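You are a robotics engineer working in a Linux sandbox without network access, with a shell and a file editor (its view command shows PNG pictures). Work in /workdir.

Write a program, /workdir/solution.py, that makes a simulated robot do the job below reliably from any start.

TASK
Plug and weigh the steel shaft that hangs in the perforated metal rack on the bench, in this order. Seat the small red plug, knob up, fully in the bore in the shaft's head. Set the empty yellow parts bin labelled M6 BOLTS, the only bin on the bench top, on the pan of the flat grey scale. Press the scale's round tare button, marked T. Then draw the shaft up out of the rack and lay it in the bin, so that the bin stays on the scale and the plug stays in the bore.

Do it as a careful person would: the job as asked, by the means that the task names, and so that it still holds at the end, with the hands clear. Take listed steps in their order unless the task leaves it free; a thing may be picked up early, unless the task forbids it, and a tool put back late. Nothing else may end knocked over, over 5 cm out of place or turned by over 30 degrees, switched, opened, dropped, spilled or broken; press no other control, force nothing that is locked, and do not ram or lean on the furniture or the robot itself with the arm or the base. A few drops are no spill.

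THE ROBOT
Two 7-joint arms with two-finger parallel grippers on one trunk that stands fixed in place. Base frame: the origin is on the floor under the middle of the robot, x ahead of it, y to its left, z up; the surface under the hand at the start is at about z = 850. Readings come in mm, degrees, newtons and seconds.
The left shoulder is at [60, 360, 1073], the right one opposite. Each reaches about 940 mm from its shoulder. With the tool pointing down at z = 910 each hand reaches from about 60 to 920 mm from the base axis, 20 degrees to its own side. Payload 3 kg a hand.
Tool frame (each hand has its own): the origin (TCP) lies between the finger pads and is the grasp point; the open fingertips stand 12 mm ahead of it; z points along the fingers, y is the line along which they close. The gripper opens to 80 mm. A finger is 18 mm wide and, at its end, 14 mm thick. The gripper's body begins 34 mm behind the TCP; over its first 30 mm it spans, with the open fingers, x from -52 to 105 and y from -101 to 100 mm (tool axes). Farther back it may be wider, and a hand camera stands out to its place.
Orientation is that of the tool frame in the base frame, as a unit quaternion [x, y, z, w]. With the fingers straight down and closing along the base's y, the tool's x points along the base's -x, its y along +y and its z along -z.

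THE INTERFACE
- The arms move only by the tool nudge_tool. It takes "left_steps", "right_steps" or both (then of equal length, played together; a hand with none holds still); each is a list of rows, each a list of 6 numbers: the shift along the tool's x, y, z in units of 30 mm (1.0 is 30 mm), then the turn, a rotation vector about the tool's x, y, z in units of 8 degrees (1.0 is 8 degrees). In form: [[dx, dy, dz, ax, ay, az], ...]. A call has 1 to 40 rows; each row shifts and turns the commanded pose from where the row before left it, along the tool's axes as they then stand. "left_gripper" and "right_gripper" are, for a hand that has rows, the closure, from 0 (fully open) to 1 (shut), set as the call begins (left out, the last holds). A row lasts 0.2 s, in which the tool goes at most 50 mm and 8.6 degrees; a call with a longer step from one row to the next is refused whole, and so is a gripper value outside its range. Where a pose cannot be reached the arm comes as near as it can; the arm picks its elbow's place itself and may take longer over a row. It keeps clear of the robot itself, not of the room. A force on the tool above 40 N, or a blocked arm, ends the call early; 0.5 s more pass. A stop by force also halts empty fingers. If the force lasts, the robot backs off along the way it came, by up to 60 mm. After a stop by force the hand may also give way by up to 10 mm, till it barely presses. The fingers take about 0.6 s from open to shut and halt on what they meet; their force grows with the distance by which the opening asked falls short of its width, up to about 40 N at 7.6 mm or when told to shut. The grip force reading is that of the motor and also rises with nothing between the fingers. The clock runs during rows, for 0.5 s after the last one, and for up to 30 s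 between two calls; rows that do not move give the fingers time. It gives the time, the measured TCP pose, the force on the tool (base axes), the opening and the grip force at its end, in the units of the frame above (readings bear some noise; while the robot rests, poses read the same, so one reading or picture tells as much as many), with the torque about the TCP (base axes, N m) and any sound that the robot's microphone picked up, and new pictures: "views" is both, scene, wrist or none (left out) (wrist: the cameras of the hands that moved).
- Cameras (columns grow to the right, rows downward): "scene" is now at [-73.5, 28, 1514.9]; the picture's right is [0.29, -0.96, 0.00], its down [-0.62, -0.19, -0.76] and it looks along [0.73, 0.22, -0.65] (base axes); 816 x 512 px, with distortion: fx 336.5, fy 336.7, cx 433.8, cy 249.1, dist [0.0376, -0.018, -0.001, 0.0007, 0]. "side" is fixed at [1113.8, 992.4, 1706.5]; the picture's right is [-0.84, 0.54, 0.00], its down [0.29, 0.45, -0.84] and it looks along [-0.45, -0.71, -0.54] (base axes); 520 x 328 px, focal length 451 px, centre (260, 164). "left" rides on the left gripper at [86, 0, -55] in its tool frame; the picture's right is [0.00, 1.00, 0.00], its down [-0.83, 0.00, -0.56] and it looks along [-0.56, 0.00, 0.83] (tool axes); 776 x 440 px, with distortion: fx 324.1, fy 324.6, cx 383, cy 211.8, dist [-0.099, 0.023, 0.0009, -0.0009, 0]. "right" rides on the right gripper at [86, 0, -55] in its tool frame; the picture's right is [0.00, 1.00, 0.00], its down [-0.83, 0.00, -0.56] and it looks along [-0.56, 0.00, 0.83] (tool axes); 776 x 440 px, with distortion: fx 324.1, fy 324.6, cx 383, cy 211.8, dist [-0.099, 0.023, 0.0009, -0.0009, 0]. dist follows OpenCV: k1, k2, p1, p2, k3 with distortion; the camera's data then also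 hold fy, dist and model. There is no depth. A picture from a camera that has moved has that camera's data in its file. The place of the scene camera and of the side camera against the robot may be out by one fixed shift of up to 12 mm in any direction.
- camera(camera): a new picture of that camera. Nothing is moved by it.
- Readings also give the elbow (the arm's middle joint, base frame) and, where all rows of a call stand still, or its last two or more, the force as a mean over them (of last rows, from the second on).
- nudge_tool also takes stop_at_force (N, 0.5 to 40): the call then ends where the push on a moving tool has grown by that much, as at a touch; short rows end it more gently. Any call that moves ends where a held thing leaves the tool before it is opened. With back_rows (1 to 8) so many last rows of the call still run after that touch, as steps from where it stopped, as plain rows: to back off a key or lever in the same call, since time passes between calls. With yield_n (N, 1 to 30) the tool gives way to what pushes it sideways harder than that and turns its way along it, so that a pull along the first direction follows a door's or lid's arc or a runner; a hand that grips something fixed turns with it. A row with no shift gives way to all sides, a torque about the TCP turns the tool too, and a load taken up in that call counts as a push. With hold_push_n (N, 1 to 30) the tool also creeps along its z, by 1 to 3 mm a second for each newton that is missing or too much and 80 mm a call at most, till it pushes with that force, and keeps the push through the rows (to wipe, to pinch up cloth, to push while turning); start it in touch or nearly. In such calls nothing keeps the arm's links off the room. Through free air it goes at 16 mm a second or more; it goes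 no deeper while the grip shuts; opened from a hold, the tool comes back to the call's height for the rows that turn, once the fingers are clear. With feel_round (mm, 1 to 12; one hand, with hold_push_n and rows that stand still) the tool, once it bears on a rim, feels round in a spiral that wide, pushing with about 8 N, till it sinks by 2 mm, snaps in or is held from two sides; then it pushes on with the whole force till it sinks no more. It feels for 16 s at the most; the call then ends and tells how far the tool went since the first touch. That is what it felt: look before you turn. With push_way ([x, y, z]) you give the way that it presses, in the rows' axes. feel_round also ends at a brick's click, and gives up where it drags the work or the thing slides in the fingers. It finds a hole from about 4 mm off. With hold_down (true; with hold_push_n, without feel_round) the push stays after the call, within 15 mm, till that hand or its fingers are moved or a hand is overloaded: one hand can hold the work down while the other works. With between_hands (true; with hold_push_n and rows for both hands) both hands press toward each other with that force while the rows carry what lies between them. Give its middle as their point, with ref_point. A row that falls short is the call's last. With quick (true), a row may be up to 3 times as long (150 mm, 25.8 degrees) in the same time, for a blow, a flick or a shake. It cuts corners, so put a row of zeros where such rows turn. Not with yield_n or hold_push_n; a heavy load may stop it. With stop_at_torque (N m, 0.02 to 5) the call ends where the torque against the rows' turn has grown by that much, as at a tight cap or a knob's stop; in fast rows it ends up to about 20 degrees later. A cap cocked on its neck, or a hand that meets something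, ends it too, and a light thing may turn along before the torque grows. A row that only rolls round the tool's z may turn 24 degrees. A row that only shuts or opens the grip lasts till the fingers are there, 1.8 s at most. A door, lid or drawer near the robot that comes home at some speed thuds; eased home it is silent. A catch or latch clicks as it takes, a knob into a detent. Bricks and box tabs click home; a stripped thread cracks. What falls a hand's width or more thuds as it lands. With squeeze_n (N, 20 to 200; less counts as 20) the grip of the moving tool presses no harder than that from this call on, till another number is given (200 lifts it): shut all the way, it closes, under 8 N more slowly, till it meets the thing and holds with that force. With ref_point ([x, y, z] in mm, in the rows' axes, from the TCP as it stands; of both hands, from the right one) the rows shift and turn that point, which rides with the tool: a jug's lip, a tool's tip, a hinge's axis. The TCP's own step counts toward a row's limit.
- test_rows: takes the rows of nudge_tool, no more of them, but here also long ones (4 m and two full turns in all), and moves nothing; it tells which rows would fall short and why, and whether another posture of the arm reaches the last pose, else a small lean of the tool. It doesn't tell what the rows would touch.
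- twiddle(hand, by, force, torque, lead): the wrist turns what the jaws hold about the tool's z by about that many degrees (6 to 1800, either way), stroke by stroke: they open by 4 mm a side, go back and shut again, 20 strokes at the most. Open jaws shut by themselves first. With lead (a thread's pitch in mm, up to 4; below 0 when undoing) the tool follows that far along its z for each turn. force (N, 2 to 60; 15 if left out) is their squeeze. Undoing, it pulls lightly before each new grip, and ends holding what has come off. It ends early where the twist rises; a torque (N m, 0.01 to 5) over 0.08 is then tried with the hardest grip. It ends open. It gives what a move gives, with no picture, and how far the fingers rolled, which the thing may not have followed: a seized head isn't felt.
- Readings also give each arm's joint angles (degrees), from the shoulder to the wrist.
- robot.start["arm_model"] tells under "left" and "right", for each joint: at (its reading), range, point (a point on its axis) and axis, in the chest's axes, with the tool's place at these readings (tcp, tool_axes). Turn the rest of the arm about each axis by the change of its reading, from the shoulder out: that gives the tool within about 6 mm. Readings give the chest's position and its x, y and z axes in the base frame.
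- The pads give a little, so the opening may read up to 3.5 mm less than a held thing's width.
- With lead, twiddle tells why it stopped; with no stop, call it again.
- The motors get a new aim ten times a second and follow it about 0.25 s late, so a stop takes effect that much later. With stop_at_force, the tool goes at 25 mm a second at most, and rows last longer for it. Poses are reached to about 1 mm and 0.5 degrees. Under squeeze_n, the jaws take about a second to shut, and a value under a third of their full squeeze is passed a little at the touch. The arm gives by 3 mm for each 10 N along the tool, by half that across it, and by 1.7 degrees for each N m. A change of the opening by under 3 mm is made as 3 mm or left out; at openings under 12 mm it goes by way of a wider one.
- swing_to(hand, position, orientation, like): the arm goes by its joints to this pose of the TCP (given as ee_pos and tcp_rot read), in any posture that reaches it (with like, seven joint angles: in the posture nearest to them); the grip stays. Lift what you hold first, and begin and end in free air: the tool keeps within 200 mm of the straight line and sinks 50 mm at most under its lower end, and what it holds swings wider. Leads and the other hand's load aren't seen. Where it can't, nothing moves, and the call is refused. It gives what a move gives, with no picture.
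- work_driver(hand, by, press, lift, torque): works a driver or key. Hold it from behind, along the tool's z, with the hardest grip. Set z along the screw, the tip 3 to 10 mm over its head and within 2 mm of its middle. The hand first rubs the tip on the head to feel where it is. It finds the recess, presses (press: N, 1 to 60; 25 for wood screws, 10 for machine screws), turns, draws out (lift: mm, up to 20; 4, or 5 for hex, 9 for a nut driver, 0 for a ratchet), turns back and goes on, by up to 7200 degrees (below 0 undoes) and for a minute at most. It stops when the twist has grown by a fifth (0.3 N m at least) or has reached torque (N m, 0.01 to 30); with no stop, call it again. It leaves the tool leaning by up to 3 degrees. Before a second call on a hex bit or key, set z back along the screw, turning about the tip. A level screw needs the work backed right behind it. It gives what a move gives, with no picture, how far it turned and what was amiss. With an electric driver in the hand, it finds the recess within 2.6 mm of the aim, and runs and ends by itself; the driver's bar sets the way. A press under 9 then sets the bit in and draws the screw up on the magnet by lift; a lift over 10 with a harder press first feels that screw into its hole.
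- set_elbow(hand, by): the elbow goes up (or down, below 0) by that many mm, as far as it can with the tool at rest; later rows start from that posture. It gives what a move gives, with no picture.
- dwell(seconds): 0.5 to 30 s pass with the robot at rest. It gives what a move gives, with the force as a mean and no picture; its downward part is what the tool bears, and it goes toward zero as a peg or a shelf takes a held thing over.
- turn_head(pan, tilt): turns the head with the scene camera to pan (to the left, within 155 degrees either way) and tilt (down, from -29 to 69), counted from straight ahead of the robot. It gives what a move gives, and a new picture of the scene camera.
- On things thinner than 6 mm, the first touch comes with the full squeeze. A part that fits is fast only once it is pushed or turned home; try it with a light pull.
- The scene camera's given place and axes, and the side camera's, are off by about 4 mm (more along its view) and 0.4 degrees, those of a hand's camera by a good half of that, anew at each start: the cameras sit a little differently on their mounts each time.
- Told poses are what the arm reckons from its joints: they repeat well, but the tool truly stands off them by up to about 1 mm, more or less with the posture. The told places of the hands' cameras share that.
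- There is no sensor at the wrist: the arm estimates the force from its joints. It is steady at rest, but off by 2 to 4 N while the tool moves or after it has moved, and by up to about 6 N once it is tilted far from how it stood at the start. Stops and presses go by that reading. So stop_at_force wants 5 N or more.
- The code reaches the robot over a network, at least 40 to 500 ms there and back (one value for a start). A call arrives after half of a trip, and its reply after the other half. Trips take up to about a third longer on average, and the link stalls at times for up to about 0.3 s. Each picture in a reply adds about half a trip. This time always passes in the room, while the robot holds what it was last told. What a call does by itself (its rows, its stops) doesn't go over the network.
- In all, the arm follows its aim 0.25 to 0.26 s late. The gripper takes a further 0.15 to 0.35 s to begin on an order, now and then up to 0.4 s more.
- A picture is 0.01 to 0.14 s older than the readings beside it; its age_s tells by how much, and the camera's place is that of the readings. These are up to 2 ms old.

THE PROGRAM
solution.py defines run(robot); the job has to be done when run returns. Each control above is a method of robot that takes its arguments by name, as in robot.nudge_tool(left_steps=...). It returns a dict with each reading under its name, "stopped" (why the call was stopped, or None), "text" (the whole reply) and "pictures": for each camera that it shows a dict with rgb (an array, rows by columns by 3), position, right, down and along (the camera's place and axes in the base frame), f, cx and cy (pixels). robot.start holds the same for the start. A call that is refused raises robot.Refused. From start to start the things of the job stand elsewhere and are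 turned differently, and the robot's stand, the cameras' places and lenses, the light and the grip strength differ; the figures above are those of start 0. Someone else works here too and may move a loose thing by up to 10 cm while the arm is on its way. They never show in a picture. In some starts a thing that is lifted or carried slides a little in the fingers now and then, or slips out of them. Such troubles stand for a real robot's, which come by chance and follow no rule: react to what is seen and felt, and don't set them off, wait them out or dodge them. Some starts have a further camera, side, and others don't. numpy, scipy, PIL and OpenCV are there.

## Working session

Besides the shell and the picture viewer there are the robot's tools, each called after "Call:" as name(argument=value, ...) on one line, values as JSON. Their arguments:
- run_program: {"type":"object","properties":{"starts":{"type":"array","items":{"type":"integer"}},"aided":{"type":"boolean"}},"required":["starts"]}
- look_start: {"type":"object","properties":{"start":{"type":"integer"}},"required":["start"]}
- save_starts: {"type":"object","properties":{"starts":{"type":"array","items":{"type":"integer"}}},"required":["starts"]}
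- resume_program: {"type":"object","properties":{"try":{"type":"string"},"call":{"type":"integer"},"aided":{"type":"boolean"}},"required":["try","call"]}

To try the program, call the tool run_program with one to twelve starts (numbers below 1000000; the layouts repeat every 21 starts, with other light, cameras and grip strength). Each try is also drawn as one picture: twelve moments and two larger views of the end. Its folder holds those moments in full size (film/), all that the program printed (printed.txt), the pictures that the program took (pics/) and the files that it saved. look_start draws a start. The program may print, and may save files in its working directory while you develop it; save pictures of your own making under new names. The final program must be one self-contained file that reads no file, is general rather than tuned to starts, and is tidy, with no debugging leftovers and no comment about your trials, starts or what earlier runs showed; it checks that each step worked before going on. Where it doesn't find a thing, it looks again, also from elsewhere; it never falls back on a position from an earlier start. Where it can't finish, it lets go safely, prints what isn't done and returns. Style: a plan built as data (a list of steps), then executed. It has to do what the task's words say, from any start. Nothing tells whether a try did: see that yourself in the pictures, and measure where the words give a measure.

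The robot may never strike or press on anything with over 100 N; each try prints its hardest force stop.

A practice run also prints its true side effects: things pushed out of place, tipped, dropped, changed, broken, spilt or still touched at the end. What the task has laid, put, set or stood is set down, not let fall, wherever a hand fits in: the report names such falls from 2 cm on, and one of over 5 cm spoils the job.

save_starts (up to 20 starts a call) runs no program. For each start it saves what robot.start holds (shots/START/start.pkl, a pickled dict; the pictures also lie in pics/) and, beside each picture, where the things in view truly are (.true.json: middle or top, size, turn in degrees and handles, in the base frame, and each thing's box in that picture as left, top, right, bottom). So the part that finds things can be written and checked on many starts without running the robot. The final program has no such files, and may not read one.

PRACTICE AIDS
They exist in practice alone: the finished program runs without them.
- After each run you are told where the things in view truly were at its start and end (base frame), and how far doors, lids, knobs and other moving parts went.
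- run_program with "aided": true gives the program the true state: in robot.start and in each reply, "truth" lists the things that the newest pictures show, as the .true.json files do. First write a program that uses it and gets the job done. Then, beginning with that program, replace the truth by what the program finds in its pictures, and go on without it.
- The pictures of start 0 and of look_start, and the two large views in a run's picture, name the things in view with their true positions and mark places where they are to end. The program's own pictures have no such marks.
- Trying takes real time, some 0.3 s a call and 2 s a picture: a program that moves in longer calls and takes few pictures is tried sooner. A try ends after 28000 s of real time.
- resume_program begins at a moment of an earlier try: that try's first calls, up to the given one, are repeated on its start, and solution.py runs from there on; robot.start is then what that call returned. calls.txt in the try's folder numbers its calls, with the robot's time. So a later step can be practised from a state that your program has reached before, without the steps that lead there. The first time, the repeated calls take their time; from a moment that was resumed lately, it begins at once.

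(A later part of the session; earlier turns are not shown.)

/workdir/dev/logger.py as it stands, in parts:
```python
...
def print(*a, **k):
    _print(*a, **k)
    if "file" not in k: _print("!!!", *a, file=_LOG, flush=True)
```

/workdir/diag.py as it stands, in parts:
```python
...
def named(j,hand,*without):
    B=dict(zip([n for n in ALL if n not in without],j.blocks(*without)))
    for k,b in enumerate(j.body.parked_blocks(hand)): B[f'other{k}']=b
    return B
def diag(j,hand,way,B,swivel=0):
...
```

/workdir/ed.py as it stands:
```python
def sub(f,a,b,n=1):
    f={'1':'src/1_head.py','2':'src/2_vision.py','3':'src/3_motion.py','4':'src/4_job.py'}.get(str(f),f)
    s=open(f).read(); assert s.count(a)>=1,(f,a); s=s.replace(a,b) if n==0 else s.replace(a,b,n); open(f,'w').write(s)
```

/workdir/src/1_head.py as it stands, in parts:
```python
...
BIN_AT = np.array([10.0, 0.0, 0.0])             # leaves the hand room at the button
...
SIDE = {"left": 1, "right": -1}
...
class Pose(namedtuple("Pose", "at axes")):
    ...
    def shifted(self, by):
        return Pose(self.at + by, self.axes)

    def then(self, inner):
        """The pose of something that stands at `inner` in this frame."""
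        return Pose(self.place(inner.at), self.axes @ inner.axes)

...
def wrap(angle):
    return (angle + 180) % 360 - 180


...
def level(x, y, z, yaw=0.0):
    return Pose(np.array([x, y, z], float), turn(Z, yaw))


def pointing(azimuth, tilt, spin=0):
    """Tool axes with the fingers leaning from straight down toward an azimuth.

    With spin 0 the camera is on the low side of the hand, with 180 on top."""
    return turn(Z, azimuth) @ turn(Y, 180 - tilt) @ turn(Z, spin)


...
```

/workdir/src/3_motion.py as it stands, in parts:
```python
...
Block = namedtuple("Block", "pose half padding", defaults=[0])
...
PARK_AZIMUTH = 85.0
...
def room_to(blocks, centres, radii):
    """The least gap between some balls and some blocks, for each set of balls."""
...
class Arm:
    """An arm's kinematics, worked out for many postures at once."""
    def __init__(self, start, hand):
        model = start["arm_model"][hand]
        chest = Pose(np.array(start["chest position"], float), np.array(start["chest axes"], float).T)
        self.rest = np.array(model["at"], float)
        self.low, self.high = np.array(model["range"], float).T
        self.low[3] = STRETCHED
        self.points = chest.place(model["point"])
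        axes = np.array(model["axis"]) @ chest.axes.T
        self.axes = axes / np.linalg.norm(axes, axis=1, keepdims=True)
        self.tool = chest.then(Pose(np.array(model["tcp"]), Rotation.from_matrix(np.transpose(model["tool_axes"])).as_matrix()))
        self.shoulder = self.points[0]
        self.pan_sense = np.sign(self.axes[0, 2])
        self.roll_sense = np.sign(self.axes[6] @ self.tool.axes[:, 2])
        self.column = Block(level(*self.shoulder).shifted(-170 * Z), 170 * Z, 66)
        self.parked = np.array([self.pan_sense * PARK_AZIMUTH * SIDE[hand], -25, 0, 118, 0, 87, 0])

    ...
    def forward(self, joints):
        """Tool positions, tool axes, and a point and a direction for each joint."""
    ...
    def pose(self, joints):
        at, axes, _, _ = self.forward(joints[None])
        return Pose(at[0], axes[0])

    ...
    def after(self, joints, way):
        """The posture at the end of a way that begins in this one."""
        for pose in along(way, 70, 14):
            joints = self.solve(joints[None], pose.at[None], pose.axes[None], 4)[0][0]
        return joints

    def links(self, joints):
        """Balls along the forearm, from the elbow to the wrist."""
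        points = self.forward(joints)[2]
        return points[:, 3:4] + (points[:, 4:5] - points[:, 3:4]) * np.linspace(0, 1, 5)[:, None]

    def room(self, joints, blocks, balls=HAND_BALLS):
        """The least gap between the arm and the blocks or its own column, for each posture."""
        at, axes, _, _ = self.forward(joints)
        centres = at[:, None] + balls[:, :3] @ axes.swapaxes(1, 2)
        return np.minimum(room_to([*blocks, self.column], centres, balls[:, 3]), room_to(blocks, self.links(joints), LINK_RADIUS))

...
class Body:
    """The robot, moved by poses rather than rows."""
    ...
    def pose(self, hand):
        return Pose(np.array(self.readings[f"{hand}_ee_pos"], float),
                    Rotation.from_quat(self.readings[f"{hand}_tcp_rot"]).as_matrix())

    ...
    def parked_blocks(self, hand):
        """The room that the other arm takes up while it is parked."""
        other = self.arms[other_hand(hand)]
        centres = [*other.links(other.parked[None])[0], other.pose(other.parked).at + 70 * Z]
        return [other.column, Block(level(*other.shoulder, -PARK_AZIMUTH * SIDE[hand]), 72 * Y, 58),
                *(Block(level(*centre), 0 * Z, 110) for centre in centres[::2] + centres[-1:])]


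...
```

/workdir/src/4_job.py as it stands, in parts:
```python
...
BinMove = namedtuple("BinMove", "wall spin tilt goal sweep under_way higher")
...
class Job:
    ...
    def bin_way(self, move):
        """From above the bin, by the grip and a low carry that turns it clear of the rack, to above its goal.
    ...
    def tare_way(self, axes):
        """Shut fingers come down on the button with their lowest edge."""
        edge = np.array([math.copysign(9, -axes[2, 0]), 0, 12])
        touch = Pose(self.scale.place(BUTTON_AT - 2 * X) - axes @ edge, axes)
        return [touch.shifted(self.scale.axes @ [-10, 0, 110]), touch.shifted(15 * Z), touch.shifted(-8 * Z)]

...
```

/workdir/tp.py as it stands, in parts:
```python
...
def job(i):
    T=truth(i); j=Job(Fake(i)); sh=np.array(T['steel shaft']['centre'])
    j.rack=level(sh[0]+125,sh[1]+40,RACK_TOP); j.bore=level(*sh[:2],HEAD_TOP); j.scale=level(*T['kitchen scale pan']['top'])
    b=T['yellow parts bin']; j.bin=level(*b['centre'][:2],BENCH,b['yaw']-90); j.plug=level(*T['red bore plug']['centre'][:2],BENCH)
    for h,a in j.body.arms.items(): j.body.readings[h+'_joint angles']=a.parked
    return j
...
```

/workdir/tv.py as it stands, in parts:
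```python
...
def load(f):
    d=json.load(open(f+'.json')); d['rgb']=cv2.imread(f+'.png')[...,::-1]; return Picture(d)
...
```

```bash
cd /workdir && cat tp.py | head -60; cat > t1.py <<'E'
import pickle,sys
sys.path.insert(0,'.')
exec(open('src/1_head.py').read()+open('src/2_vision.py').read()+open('src/3_motion.py').read()+open('src/4_job.py').read())
np.set_printoptions(precision=1, suppress=True, linewidth=200)
st=pickle.load(open('shots/5/start.pkl','rb'))
class R: start=st
b=Body(R); arm=b.arms['left']
J=np.array([46.9, 50.0, 43.4, 66.7, -76.6, 117.8, -50.3])
print(arm.forward(J[None])[2], arm.pose(J).at)
for dz in (18,0,-7):
    p=arm.pose(J).shifted(dz*Z); j=arm.after(J,[arm.pose(J),p])
    print(dz,[round(float(arm.room(j[None],[k])[0])) for k in b.parked_blocks('left')])
o=b.arms['right']; print(o.forward(o.parked[None])[2])
E
python3 t1.py; cat runs/019_start5/printed.txt | head -5 | cut -c1-400
```

```text
# offline planner test with true places
import json,pickle,glob,time,sys
exec(''.join(open(f).read() for f in sorted(glob.glob('src/[1234]*.py'))))
np.set_printoptions(precision=1,suppress=True,linewidth=200)
def truth(i):
    T={}
    for f in glob.glob(f'shots/{i}/pics/*.true.json'):
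        for t in json.load(open(f))['things']: T[t['name']]=t
    return T
class Fake:
    def __init__(s,i): s.start=pickle.load(open(f'shots/{i}/start.pkl','rb'))
def job(i):
    T=truth(i); j=Job(Fake(i)); sh=np.array(T['steel shaft']['centre'])
    j.rack=level(sh[0]+125,sh[1]+40,RACK_TOP); j.bore=level(*sh[:2],HEAD_TOP); j.scale=level(*T['kitchen scale pan']['top'])
    b=T['yellow parts bin']; j.bin=level(*b['centre'][:2],BENCH,b['yaw']-90); j.plug=level(*T['red bore plug']['centre'][:2],BENCH)
    for h,a in j.body.arms.items(): j.body.readings[h+'_joint angles']=a.parked
    return j
def show(r):
    if r is None: return 'NONE'
    return r.hand[0]+' %.0f '%r.score+' '.join(f'{k}={v:.0f}' if isinstance(v,(float,int)) else f'{k}={v.yaw:.0f}/{v.lean:.0f}@{v.at[2]:.0f}' if isinstance(v,Pose) else f'{k}={v}' for k,v in (r.choice._asdict().items() if r.choice else []))
def tryit(f):
    try: return f()
    except Setback as e: return None
if __name__=='__main__':
  for i in map(int,sys.argv[1:]) if sys.argv[1:] else range(21):
    j=job(i); t=time.time(); r=tryit(j.plug_route); print(i,j.bore.at[:2],'PLUG',show(r),'%.1fs'%(time.time()-t))
    if r and r.choice.goal=='pan': j.plug=j.scale; print('      then',show(tryit(j.plug_route)))
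    print('    LAY',[show(j.shaft_route(j.scale.then(level(*BIN_AT,lip)))) for lip in (90,-90)])
    for k in range(3):
        t=time.time(); r=tryit(j.bin_route); print('    BIN %.0f'%j.bin.yaw,show(r),'%.1fs'%(time.time()-t))
        if r is None: break
        j.bin=r.choice.goal
        if j.bin.at[2]>860: break
    aims = [(pointing(j.scale.yaw + aside, tilt, spin), abs(aside) / 5 + abs(tilt - 30) / 10) for aside, tilt, spin in itertools.product((0, 8, -8), (22, 28, 35, 45), (0, 180))]
    print('    TARE',show(j.body.choose([Option(hand, j.tare_way(axes), cost, None) for hand in SIDE for axes, cost in aims], j.blocks("scale"))))
[[[  60.   360.  1073.2]
  [  60.   360.  1073.2]
  [ 225.4  183.2 1276.4]
  [ 210.3  116.4 1230.4]
  [ 270.9 -270.4 1198.7]
  [ 270.9 -270.4 1198.7]
  [ 364.5 -268.4 1096.5]]] [ 422.9 -204.4 1046.6]
18 [130, 76, 99, 184, 310, 317]
0 [122, 66, 111, 194, 320, 322]
-7 [120, 62, 116, 198, 325, 324]
[[[  59.8 -360.  1073.2]
  [  59.8 -360.  1073.2]
  [  48.2 -227.  1359.6]
  [  54.7 -301.5 1394.5]
  [  88.3 -687.8 1456.8]
  [  88.3 -687.8 1456.8]
  [  96.1 -775.5 1349.8]]]
[ 422.7 -204.5 1064.8] [ 62.   42.7  16.5  66.6 -59.9 109.1 -55.1] [167.0, 108.9, 1252.0] [59.0, -301.9, 1393.9] [-87.  -24.9   1.6 117.8   0.6  87.3  -0.9]
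10 every row is in reach
18 every row is in reach
30 left hand would fall short: row 1 (row 1: the arm would meet the other arm; short by 10.0 mm and 0.0 degrees; no clear posture reaches the last pose from here; it does with the tool turned by [-5.0, -6.0, -13.0] degrees about the base axes)
60 left hand would fall short: row 1 (row 1: the arm would meet the other arm; short by 40.0 mm and 0.0 degrees; no clear posture reaches the last pose from here; it does with the tool turned by [-11.0, 3.0, -9.0] degrees about the base axes)
```

View /workdir/runs/019_start5/film.png

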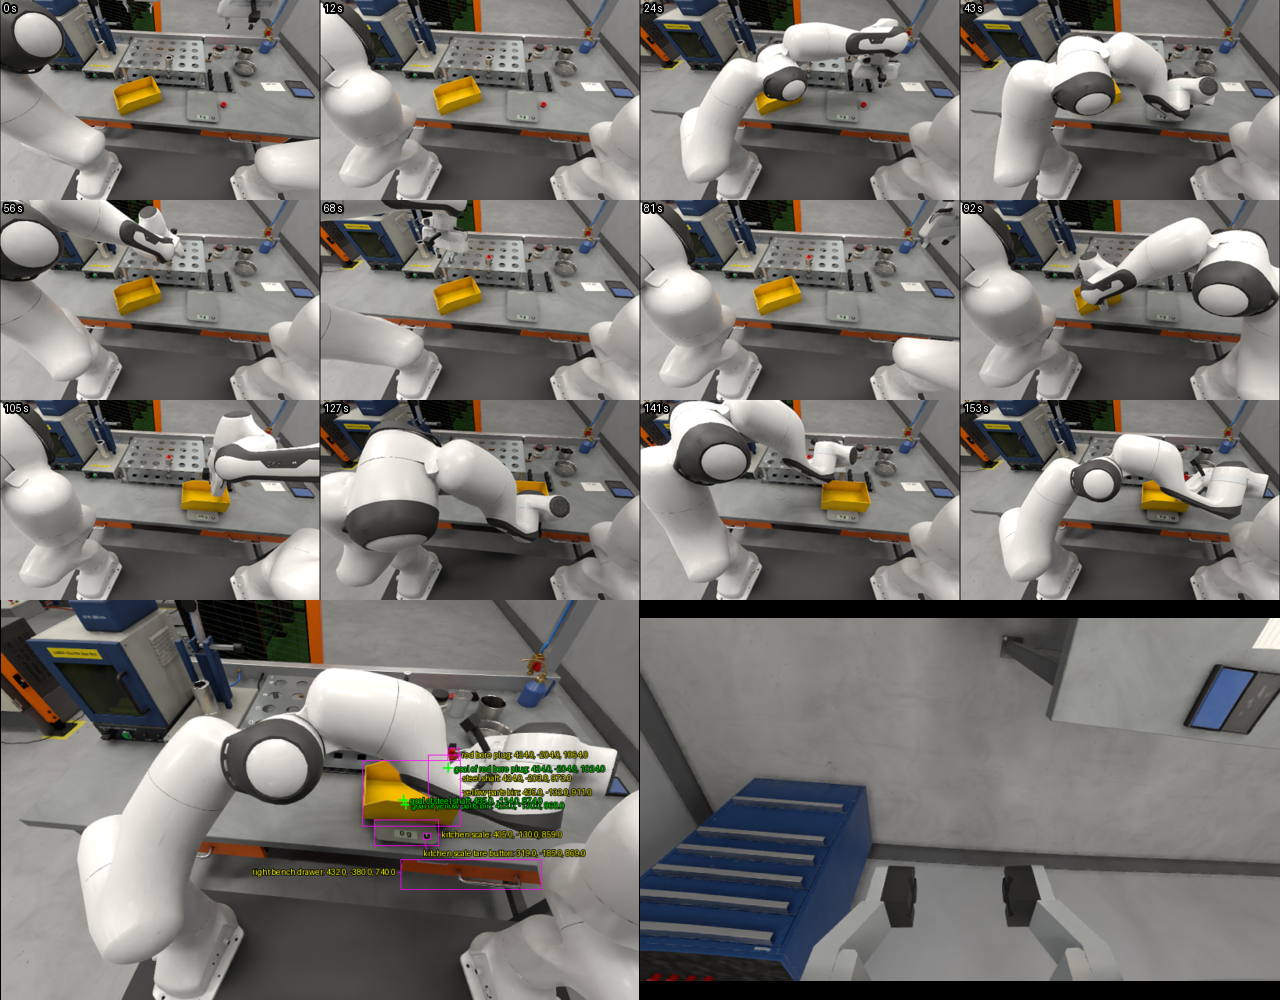

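```bash
cd /workdir && python3 - <<'E'
from ed import sub
sub(3,'''        return [other.column, Block(level(*other.shoulder, -PARK_AZIMUTH * SIDE[hand]), 72 * Y, 58),
                *(Block(level(*centre), 0 * Z, 110) for centre in centres[::2] + centres[-1:])]''','''        return [other.column._replace(padding=115),
                Block(level(*other.shoulder, -PARK_AZIMUTH * SIDE[hand]), 72 * Y, 120),
                *(Block(level(*centre), 0 * Z, 130) for centre in centres[::2] + centres[-1:])]''')
E
(python3 tp.py 0 1 2 3 4 5 6 7 8 9 10 > /tmp/a.txt &  python3 tp.py 11 12 13 14 15 16 17 18 19 20 > /tmp/b.txt; wait); cat /tmp/a.txt /tmp/b.txt | sed 's/ lean=0//; s/hold=//; s/ higher=0//; s/ steep=0//; s/ slant=0//; s/ tilt=0//'
```

```text
0 [800. 182.] PLUG l 19 -180/150@36 pick=-23 goal=bore put=-14 1.1s
    LAY ['l 11 azimuth=16 spin=180 early=0', 'r 11 azimuth=21 spin=180 early=0']
    BIN 82 l 31 wall=1 spin=180 goal=90/0@868 sweep=8 under_way=None 3.4s
    TARE l 17 
1 [ 550. -368.] PLUG r 10 -180/165@35 pick=-132 goal=bore put=-51 0.6s
    LAY ['r 7 azimuth=29 spin=180 early=1', 'r 8 azimuth=-76 spin=180 early=1']
    BIN -161 r 11 wall=1 spin=180 tilt=15 goal=90/0@868 sweep=-109 under_way=0 5.5s
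    TARE r 2 
2 [650. 232.] PLUG r 19 -180/150@36 pick=-33 goal=bore put=45 1.3s
    LAY ['l 11 azimuth=18 spin=180 early=0', 'r 13 azimuth=0 spin=180 early=0']
    BIN -93 r 33 wall=-1 spin=180 goal=-90/0@868 sweep=3 under_way=None 3.7s
    TARE r 11 
3 [700. 282.] PLUG l 18 -180/150@36 pick=-32 goal=bore put=18 1.3s
    LAY ['l 11 azimuth=23 spin=180 early=0', 'r 12 azimuth=15 spin=180 early=0']
    BIN -65 l 23 wall=-1 spin=0 goal=-90/0@868 sweep=-25 under_way=None 3.7s
    TARE r 12 
4 [900. 182.] PLUG r 20 0/155@36 pick=-2 goal=pan put=26 slant=4 2.9s
      then l 17 -180/135@36 pick=-5 goal=bore put=-12
    LAY ['l 11 azimuth=18 spin=180 early=0', 'NONE']
    BIN -85 l 18 wall=-1 spin=0 goal=0/0@850 sweep=85 under_way=None 5.9s
    BIN 0 l 27 wall=1 spin=180 goal=90/0@868 sweep=90 under_way=None 2.2s
    TARE l 19 
5 [600.  82.] PLUG l 19 -180/150@36 pick=-35 goal=bore put=-27 1.3s
    LAY ['l 11 azimuth=-12 spin=180 early=0', 'r 12 azimuth=9 spin=180 early=0']
    BIN 120 r 22 wall=1 spin=0 goal=90/0@868 sweep=-30 under_way=None 3.5s
    TARE l 10 
6 [800. 182.] PLUG l 19 -180/150@36 pick=-30 goal=bore put=-14 1.1s
    LAY ['l 11 azimuth=16 spin=180 early=0', 'r 11 azimuth=21 spin=180 early=0']
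    BIN 13 l 28 wall=-1 spin=0 goal=-90/0@868 sweep=-103 under_way=None 2.7s
    TARE l 17 
7 [900. 182.] PLUG r 20 0/155@36 pick=-2 goal=pan put=26 slant=4 2.5s
      then l 16 -180/135@36 pick=20 goal=bore put=13
    LAY ['l 11 azimuth=18 spin=180 early=0', 'NONE']
    BIN -109 l 18 wall=-1 spin=180 goal=-180/0@850 sweep=-71 under_way=None 5.2s
    BIN -180 l 28 wall=1 spin=180 goal=90/0@868 sweep=-90 under_way=None 2.2s
    TARE l 19 
8 [800. 282.] PLUG l 19 -180/150@36 pick=-27 goal=bore put=-6 1.3s
    LAY ['l 11 azimuth=9 spin=180 early=0', 'l 6 azimuth=-21 spin=0 early=0']
    BIN 118 l 31 wall=1 spin=180 goal=90/0@868 sweep=-28 under_way=None 2.7s
    TARE r 15 
9 [550. 232.] PLUG l 17 -180/150@36 pick=-147 goal=bore put=35 1.0s
    LAY ['l 11 azimuth=15 spin=180 early=0', 'r 13 azimuth=5 spin=180 early=0']
    BIN 107 NONE 6.9s
    TARE l 19 
10 [750. 232.] PLUG l 19 -180/150@36 pick=-28 goal=bore put=-11 1.2s
    LAY ['l 11 azimuth=19 spin=180 early=0', 'r 13 azimuth=11 spin=180 early=0']
    BIN 90 l 32 wall=1 spin=180 goal=90/0@868 sweep=0 under_way=None 3.1s
    TARE r 14 
11 [ 750. -168.] PLUG r 18 -180/150@36 pick=-31 goal=bore put=16 0.8s
    LAY ['r -0 azimuth=31 spin=0 early=0', 'r 14 azimuth=1 spin=180 early=0']
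    BIN 101 r 19 wall=1 spin=0 goal=90/0@868 sweep=-11 under_way=None 3.6s
    TARE r 5 
12 [750. 332.] PLUG l 19 -180/150@36 pick=4 goal=bore put=-2 1.1s
    LAY ['l 11 azimuth=13 spin=180 early=0', 'l 8 azimuth=-17 spin=0 early=0']
    BIN -137 l 26 wall=-1 spin=0 goal=-90/0@868 sweep=47 under_way=None 2.7s
    TARE r 13 
13 [750. -68.] PLUG r 19 -180/150@36 pick=-60 goal=bore put=23 0.7s
    LAY ['NONE', 'r 14 azimuth=-7 spin=180 early=0']
    BIN -87 r 33 wall=-1 spin=180 goal=-90/0@868 sweep=-3 under_way=None 2.7s
    TARE l 19 
14 [750.  82.] PLUG r 19 -180/150@36 pick=-51 goal=bore put=33 1.0s
    LAY ['l 11 azimuth=-7 spin=180 early=0', 'r 14 azimuth=3 spin=180 early=0']
    BIN -35 l 32 wall=-1 spin=0 goal=-90/0@868 sweep=-55 under_way=None 3.7s
    TARE l 17 
15 [ 550. -368.] PLUG r 14 -180/165@35 pick=-138 goal=bore put=-51 0.8s
    LAY ['r 7 azimuth=29 spin=180 early=1', 'r 8 azimuth=-76 spin=180 early=1']
    BIN 100 r -2 wall=1 spin=0 tilt=-15 goal=90/0@868 sweep=-10 under_way=-100 7.5s
    TARE r 2 
16 [ 750. -168.] PLUG r 19 -180/150@36 pick=-88 goal=bore put=16 0.9s
    LAY ['r -0 azimuth=31 spin=0 early=0', 'r 14 azimuth=1 spin=180 early=0']
    BIN -44 r 32 wall=-1 spin=0 goal=-90/0@868 sweep=-46 under_way=None 4.0s
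    TARE r 5 
17 [550.  32.] PLUG l 13 -180/150@36 pick=-67 goal=bore put=16 0.9s
    LAY ['r 9 azimuth=99 spin=180 early=0', 'l 12 azimuth=11 spin=180 early=0']
    BIN 100 r 9 wall=1 spin=0 tilt=-15 goal=90/0@868 sweep=-10 under_way=None 6.6s
    TARE NONE
18 [600. 282.] PLUG l 19 -180/150@36 pick=-39 goal=bore put=-8 1.0s
    LAY ['l 12 azimuth=22 spin=180 early=0', 'r 13 azimuth=5 spin=180 early=0']
    BIN -69 l 12 wall=-1 spin=0 tilt=-15 goal=-90/0@868 sweep=-21 under_way=None 5.2s
    TARE l 11 
19 [600.  82.] PLUG l 16 -180/150@36 pick=-69 goal=bore put=-27 0.8s
    LAY ['l 11 azimuth=-12 spin=180 early=0', 'r 12 azimuth=9 spin=180 early=0']
    BIN -113 l 11 wall=-1 spin=180 tilt=15 goal=-90/0@868 sweep=23 under_way=None 6.3s
    TARE l 10 
20 [800.  82.] PLUG l 19 -180/150@36 pick=-27 goal=bore put=-21 1.2s
    LAY ['l 11 azimuth=9 spin=180 early=0', 'r 14 azimuth=1 spin=180 early=0']
    BIN -11 l 31 wall=-1 spin=0 goal=-90/0@868 sweep=-79 under_way=None 4.0s
    TARE l 19 
```

```bash
cd /workdir && cat >> t1.py <<'E'
print()
for J in ([46.9, 50.0, 43.4, 66.7, -76.6, 117.8, -50.3],[62.,42.7,16.5,66.6,-59.9,109.1,-55.1]):
    _,_,P,A=arm.forward(np.array([J])); print(A[0])
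    sh=Block(level(*o.shoulder,-85),72*Y,58)
    for s in (1,-1): print(s, P[0,5]+s*75*A[0,5], room_to([sh],(P[0,5]+s*75*A[0,5])[None],58), room_to([o.column],(P[0,5]+s*75*A[0,5])[None],58))
E
python3 t1.py | tail -19
```

```text
[[ 0.   0.  -1. ]
 [ 0.7  0.7  0. ]
 [-0.5  0.6 -0.6]
 [ 0.8  0.2 -0.5]
 [-0.   1.   0.3]
 [ 0.7 -0.1  0.7]
 [-0.6 -0.6  0.5]]
1 [ 325.7 -281.5 1248.7] 155.4989833354922 204.1072955796119
-1 [ 216.1 -259.3 1148.7] 31.525832721949143 76.65020427074188
[[ 0.   0.  -1. ]
 [ 0.9  0.5  0. ]
 [-0.3  0.6 -0.7]
 [ 0.9  0.3 -0.2]
 [-0.2  0.9  0.3]
 [ 0.7 -0.1  0.7]
 [-0.6 -0.6  0.5]]
1 [ 317.7 -276.  1265. ] 162.36015464407643 208.18372578025037
-1 [ 212.8 -263.6 1158.5] 32.35200165080005 75.96176896216306
```

```bash
cd /workdir && python3 - <<'E'
from ed import sub
sub(3,'''        return [other.column._replace(padding=115),
                Block(level(*other.shoulder, -PARK_AZIMUTH * SIDE[hand]), 72 * Y, 120),
                *(Block(level(*centre), 0 * Z, 130) for centre in centres[::2] + centres[-1:])]''','''        return [other.column._replace(padding=90),
                Block(level(*other.shoulder, -PARK_AZIMUTH * SIDE[hand]), 72 * Y, 92),
                *(Block(level(*centre), 0 * Z, 110) for centre in centres[1::2] + centres[-1:])]''')
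sub(3,'''        """Balls along the forearm, from the elbow to the wrist."""
        points = self.forward(joints)[2]
        return points[:, 3:4] + (points[:, 4:5] - points[:, 3:4]) * np.linspace(0, 1, 5)[:, None]''','''        """The middles of balls: one for the bulge beside the wrist, then the forearm from the elbow to the wrist."""
        _, _, points, axes = self.forward(joints)
        elbow, wrist = points[:, 3:4], points[:, 4:5]
        forearm = elbow + (wrist - elbow) * np.linspace(0, 1, 5)[:, None]
        return np.concatenate([wrist - 62 * axes[:, 5:6], forearm], 1)''')
E
cat > t2.py <<'E'
import pickle
exec(''.join(open(f'src/{n}.py').read() for n in('1_head','2_vision','3_motion')))
st=pickle.load(open('shots/5/start.pkl','rb'))
for h in SIDE:
    a=Arm(st,h); print(h,np.round(a.forward(np.array([[0,0,0,90,0,90,0.]]))[3][0],1).tolist(), a.low,a.high)
E
python3 t2.py; (python3 tp.py 1 5 9 11 > /tmp/a.txt &  python3 tp.py 15 17 18 19 > /tmp/b.txt; wait); cat /tmp/a.txt /tmp/b.txt | sed 's/ lean=0//; s/hold=//; s/ higher=0//; s/ steep=0//; s/ slant=0//; s/ tilt=0//'
```

```text
left [[0.0, 0.0, -1.0], [0.0, 1.0, 0.0], [-0.0, -0.0, -1.0], [0.0, 1.0, -0.0], [-1.0, 0.0, 0.0], [0.0, 1.0, 0.0], [-0.0, -0.0, 1.0]] [-164.  -99. -164.   27. -164.  -33. -209.] [164.  99. 164. 174. 164. 179. 119.]
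right [[0.0, 0.0, 1.0], [0.0, 1.0, 0.0], [-0.0, 0.0, 1.0], [0.0, 1.0, -0.0], [1.0, -0.0, 0.0], [0.0, 1.0, -0.0], [0.0, -0.0, -1.0]] [-164.  -99. -164.   27. -164.  -33. -209.] [164.  99. 164. 174. 164. 179. 119.]
1 [ 550. -368.] PLUG r 10 -180/165@35 pick=-132 goal=bore put=-51 0.7s
    LAY ['r 7 azimuth=29 spin=180 early=1', 'r 8 azimuth=-76 spin=180 early=1']
    BIN -161 r 11 wall=1 spin=180 tilt=15 goal=90/0@868 sweep=-109 under_way=0 6.1s
    TARE r 2 
5 [600.  82.] PLUG l 19 -180/150@36 pick=-35 goal=bore put=-27 1.4s
    LAY ['l 11 azimuth=3 spin=180 early=0', 'r 12 azimuth=9 spin=180 early=0']
    BIN 120 r 23 wall=1 spin=0 goal=90/0@868 sweep=-30 under_way=None 3.7s
    TARE l 11 
9 [550. 232.] PLUG l 17 -180/165@35 pick=-42 goal=bore put=-15 1.0s
    LAY ['l 11 azimuth=15 spin=180 early=0', 'r 13 azimuth=5 spin=180 early=0']
    BIN 107 NONE 6.7s
    TARE l 19 
11 [ 750. -168.] PLUG r 18 -180/150@36 pick=-31 goal=bore put=16 0.7s
    LAY ['r -0 azimuth=31 spin=0 early=0', 'r 14 azimuth=1 spin=180 early=0']
    BIN 101 r 19 wall=1 spin=0 goal=90/0@868 sweep=-11 under_way=None 3.4s
    TARE r 5 
15 [ 550. -368.] PLUG r 14 -180/165@35 pick=-138 goal=bore put=-51 0.9s
    LAY ['r 7 azimuth=29 spin=180 early=1', 'r 8 azimuth=-76 spin=180 early=1']
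    BIN 100 r -2 wall=1 spin=0 tilt=-15 goal=90/0@868 sweep=-10 under_way=-100 7.7s
    TARE r 2 
17 [550.  32.] PLUG l 14 -180/150@36 pick=-67 goal=bore put=16 0.9s
    LAY ['r 9 azimuth=99 spin=180 early=0', 'l 12 azimuth=11 spin=180 early=0']
    BIN 100 r 14 wall=1 spin=0 tilt=-15 goal=90/0@868 sweep=-10 under_way=None 7.0s
    TARE NONE
18 [600. 282.] PLUG l 19 -180/150@36 pick=-39 goal=bore put=-8 1.2s
    LAY ['l 12 azimuth=22 spin=180 early=0', 'r 13 azimuth=5 spin=180 early=0']
    BIN -69 r 28 wall=-1 spin=180 goal=-90/0@868 sweep=-21 under_way=None 3.5s
    TARE l 11 
19 [600.  82.] PLUG r 4 -180/135@36 pick=-96 goal=bore put=-11 0.9s
    LAY ['l 11 azimuth=3 spin=180 early=0', 'r 12 azimuth=9 spin=180 early=0']
    BIN -113 r 19 wall=-1 spin=180 tilt=-15 goal=-90/0@868 sweep=23 under_way=None 6.6s
    TARE l 11 
```

```bash
cd /workdir && python3 - <<'E'
from ed import sub
sub(3,'''wrist - 62 * axes[:, 5:6]''','''wrist - 62 * self.side * axes[:, 5:6]''')
sub(3,'''        self.shoulder = self.points[0]
''','''        self.side, self.shoulder = SIDE[hand], self.points[0]
''')
E
cat diag.py; (python3 tp.py 1 9 11 > /tmp/a.txt &  python3 tp.py 15 17 19 > /tmp/b.txt; wait); cat /tmp/a.txt /tmp/b.txt | sed 's/ lean=0//; s/hold=//; s/ higher=0//; s/ steep=0//; s/ slant=0//; s/ tilt=0//'
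```

```text
from tp import *
import re
ALL=re.findall(r'^            "([a-z ]+)":',open('src/4_job.py').read().split('def blocks')[1].split('return')[0],re.M)
def named(j,hand,*without):
    B=dict(zip([n for n in ALL if n not in without],j.blocks(*without)))
    for k,b in enumerate(j.body.parked_blocks(hand)): B[f'other{k}']=b
    return B
def diag(j,hand,way,B,swivel=0):
    A=j.body.arms[hand]; way=along(way,70,14)
    q,m=A.postures(way[0].at[None],way[0].axes[None],swivel); worst={}
    def put(n,v,k):
        if n not in worst or v<worst[n][0]: worst[n]=(v,k)
    for k,p in enumerate(way):
        q2,m=A.solve(q,p.at[None],p.axes[None],4); put('jerk',45-abs(q2-q).max(),k); q=q2
        lim=np.minimum(q-A.low,A.high-q)[0]; put(f'J{lim.argmin()+1}',lim.min(),k)
        if m[0]>2: put('miss',-m[0],k)
        at,axes,_,_=A.forward(q); c=at[:,None]+HAND_BALLS[:,:3]@axes.swapaxes(1,2)
        for n,b in {**B,'col':A.column}.items():
            g=room_to([b],c[0][:,None],HAND_BALLS[:,3:])
            put(f'{n}/h{np.argmin(g)}' if min(g)<25 else n,min(g),k)
            if n!='col': put(n+'/arm',room_to([b],A.links(q),LINK_RADIUS)[0],k)
    return ' '.join(f'{n}={v:.0f}@{k}' for n,(v,k) in sorted(worst.items(),key=lambda t:t[1][0])[:4] if v<25)+f' /{len(way)}'
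1 [ 550. -368.] PLUG r 10 -180/165@35 pick=-132 goal=bore put=-51 0.7s
    LAY ['r 7 azimuth=29 spin=180 early=1', 'r 8 azimuth=-76 spin=180 early=1']
    BIN -161 r 11 wall=1 spin=180 tilt=15 goal=90/0@868 sweep=-109 under_way=0 5.7s
    TARE r 2 
9 [550. 232.] PLUG l 17 -180/165@35 pick=-42 goal=bore put=-15 1.1s
    LAY ['l 11 azimuth=15 spin=180 early=0', 'r 13 azimuth=5 spin=180 early=0']
    BIN 107 NONE 7.2s
    TARE l 19 
11 [ 750. -168.] PLUG r 18 -180/150@36 pick=-31 goal=bore put=16 0.7s
    LAY ['r -0 azimuth=31 spin=0 early=0', 'r 14 azimuth=1 spin=180 early=0']
    BIN 101 r 19 wall=1 spin=0 goal=90/0@868 sweep=-11 under_way=None 3.4s
    TARE r 5 
15 [ 550. -368.] PLUG r 14 -180/165@35 pick=-138 goal=bore put=-51 0.8s
    LAY ['r 7 azimuth=29 spin=180 early=1', 'r 8 azimuth=-76 spin=180 early=1']
    BIN 100 r -2 wall=1 spin=0 tilt=-15 goal=90/0@868 sweep=-10 under_way=-100 7.1s
    TARE r 2 
17 [550.  32.] PLUG l 14 -180/150@36 pick=-67 goal=bore put=16 0.9s
    LAY ['r 9 azimuth=99 spin=180 early=0', 'l 12 azimuth=11 spin=180 early=0']
    BIN 100 r 14 wall=1 spin=0 tilt=-15 goal=90/0@868 sweep=-10 under_way=None 7.1s
    TARE NONE
19 [600.  82.] PLUG r 4 -180/135@36 pick=-96 goal=bore put=-11 0.9s
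    LAY ['l 11 azimuth=3 spin=180 early=0', 'r 12 azimuth=9 spin=180 early=0']
    BIN -113 l 11 wall=-1 spin=180 tilt=15 goal=-90/0@868 sweep=23 under_way=None 6.2s
    TARE l 11 
```

```bash
cd /workdir && cat > t3.py <<'E'
from diag import *
j=job(17); j.bin=j.scale.then(level(*BIN_AT,90)); print(j.scale.at)
for hand in SIDE:
  for aside,tilt,spin in itertools.product((0,-25,25),(15,28,45),(0,180)):
    print(hand,aside,tilt,spin,diag(j,hand,j.tare_way(pointing(aside,tilt,spin)),named(j,hand,'scale')))
j=job(9); print(j.bin.at,j.bin.yaw,j.scale.at)
goal=j.scale.then(level(*BIN_AT,90))
for hand in SIDE:
  for wall,spin,tilt in itertools.product((1,-1),(0,180),(0,15,-15)):
    m=BinMove(wall,spin,tilt,goal,wrap(90-j.bin.yaw),None,0)
    print(hand,wall,spin,tilt,diag(j,hand,j.bin_way(m),named(j,hand,'bin')))
E
python3 t3.py
```

```text
[ 373. -180.  868.]
left 0 15 0 bin/h23=-4@3 other1/h29=-0@3 other1/h18=0@0 other1/h28=6@2 /4
left 0 15 180 bin/h25=-18@3 other1/h29=-0@3 other1/h22=0@0 other1/h28=6@2 /4
left 0 28 0 other1/h29=-25@3 other1/h18=-15@0 other1/h28=-15@1 J7=12@3 /4
left 0 28 180 other1/h29=-25@3 other1/h22=-15@0 other1/h28=-15@1 bin/h25=-3@3 /4
left 0 45 0 other1/h18=-29@0 other1/h28=-28@1 other1/h29=-26@2 other0/h29=-14@3 /4
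left 0 45 180 other1/h22=-29@0 other1/h28=-28@1 other1/h29=-26@2 other0/h29=-14@3 /4
left -25 15 0 bin/h8=-25@3 other1/h18=-20@0 other1/h28=21@2 other1/h29=22@3 /4
left -25 15 180 bin/h9=-25@3 other1/h22=-20@0 other1/h28=21@2 other1/h29=22@3 /4
left -25 28 0 other1/h18=-27@0 bin/h8=-13@3 other1/h28=19@2 other1/h29=22@3 /4
left -25 28 180 other1/h22=-27@0 bin/h9=-13@3 other1/h28=19@2 other1/h29=22@3 /4
left -25 45 0 other1/h18=-29@0 miss=-5@3 bin/h8=-2@3 J7=0@2 /4
left -25 45 180 other1/h22=-29@0 bin/h9=3@3 other0/h22=25@0 /4
left 25 15 0 other1/h25=-22@0 other1/h29=-15@3 bin/h18=-11@3 other1/h28=-1@1 /4
left 25 15 180 bin/h25=-18@3 other1/h29=-15@3 bin/h22=-9@2 other1/h28=-1@1 /4
left 25 28 0 other1/h29=-64@3 other1/h28=-40@1 other0/h29=-9@3 miss=-3@3 /4
left 25 28 180 other1/h29=-64@3 other1/h28=-40@1 other0/h29=-9@3 bin/h25=-3@3 /4
left 25 45 0 other1/h29=-98@2 other0/h29=-68@3 other1/h28=-66@0 other1/arm=-27@2 /4
left 25 45 180 other1/h29=-98@2 other0/h29=-68@3 other1/h28=-66@0 other1/arm=-30@3 /4
right 0 15 0 miss=-326@3 J4=0@0 J2=0@2 /4
right 0 15 180 miss=-326@3 J4=0@0 J2=0@2 /4
right 0 28 0 miss=-360@3 J2=0@0 /4
right 0 28 180 miss=-360@3 J2=0@0 /4
right 0 45 0 miss=-477@3 jerk=-8@3 J2=0@0 /4
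right 0 45 180 miss=-477@3 jerk=-8@3 J2=0@0 /4
right -25 15 0 miss=-245@3 J4=0@0 /4
right -25 15 180 miss=-245@3 J4=0@0 /4
right -25 28 0 miss=-325@3 J4=0@0 J2=0@3 /4
right -25 28 180 miss=-325@3 J4=0@0 J2=0@3 /4
right -25 45 0 miss=-339@3 J4=0@0 J2=0@3 /4
right -25 45 180 miss=-339@3 J4=0@0 J2=0@3 /4
right 25 15 0 miss=-328@3 J4=0@0 J2=0@1 /4
right 25 15 180 miss=-328@3 J4=0@0 J2=0@1 /4
right 25 28 0 miss=-343@3 J2=0@0 /4
right 25 28 180 miss=-343@3 J2=0@0 /4
right 25 45 0 miss=-423@3 J2=0@0 jerk=9@3 /4
right 25 45 180 miss=-423@3 J2=0@0 jerk=9@3 /4
[357. 329. 850.] 107.0 [373.  20. 868.]
left 1 0 0 miss=-123@3 J7=0@0 J4=0@1 /14
left 1 0 15 miss=-43@3 J7=0@0 J4=0@3 /14
left 1 0 -15 miss=-199@3 J4=0@0 J7=0@13 /14
left 1 180 0 miss=-123@3 J4=0@1 /14
left 1 180 15 miss=-40@3 J4=0@3 /14
left 1 180 -15 miss=-199@3 J4=0@0 /14
left -1 0 0 plate/h18=-35@3 shaft/h18=-18@7 right post/h1=-17@11 plate/h19=-17@11 /14
left -1 0 15 plate/h18=-36@3 miss=-29@10 shaft/h18=-13@7 inside/h9=-12@7 /14
left -1 0 -15 plate/h18=-35@3 inside/h0=-26@11 plate/h19=-19@11 right post/h18=-19@11 /14
left -1 180 0 plate/h22=-35@3 shaft/h22=-18@7 right post/h22=-17@11 inside/h17=-17@11 /14
left -1 180 15 plate/h22=-37@3 shaft/h22=-20@7 right post/h22=-16@11 inside/h22=-13@11 /14
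left -1 180 -15 plate/h22=-35@3 inside/h17=-26@11 right post/h22=-19@11 shaft/h22=-15@7 /14
right 1 0 0 other1/arm=-20@3 other1/h8=-18@0 other1/h22=-6@2 /14
right 1 0 15 other1/h8=-8@0 other1/arm=7@3 other1/h22=12@5 J4=20@11 /14
right 1 0 -15 other1/arm=-56@3 other1/h8=-26@0 other1/h22=-24@1 other1/h28=-3@3 /14
right 1 180 0 other1/h9=-22@0 other1/arm=-9@3 other1/h18=-8@2 miss=-6@12 /14
right 1 180 15 miss=-33@10 other1/h9=-15@0 J7=0@0 other1/h18=11@5 /14
right 1 180 -15 other1/arm=-51@3 other1/h9=-28@0 other1/h18=-25@1 other1/h28=-3@3 /14
right -1 0 0 miss=-44@1 plate/h18=-35@3 shaft/h18=-18@7 inside/h0=-17@11 /14
right -1 0 15 plate/h18=-37@3 shaft/h18=-20@7 right post/h18=-16@11 inside/h18=-13@11 /14
right -1 0 -15 miss=-738@11 other1/arm=-144@2 bench/h29=-139@0 bench/arm=-118@0 /14
right -1 180 0 miss=-55@1 plate/h22=-35@3 shaft/h22=-18@7 plate/h21=-17@11 /14
right -1 180 15 plate/h22=-37@3 shaft/h22=-20@7 plate/h21=-16@11 right post/h22=-16@11 /14
right -1 180 -15 miss=-656@9 inside/arm=-107@0 inside/h29=-95@0 base/arm=-84@0 /14
```

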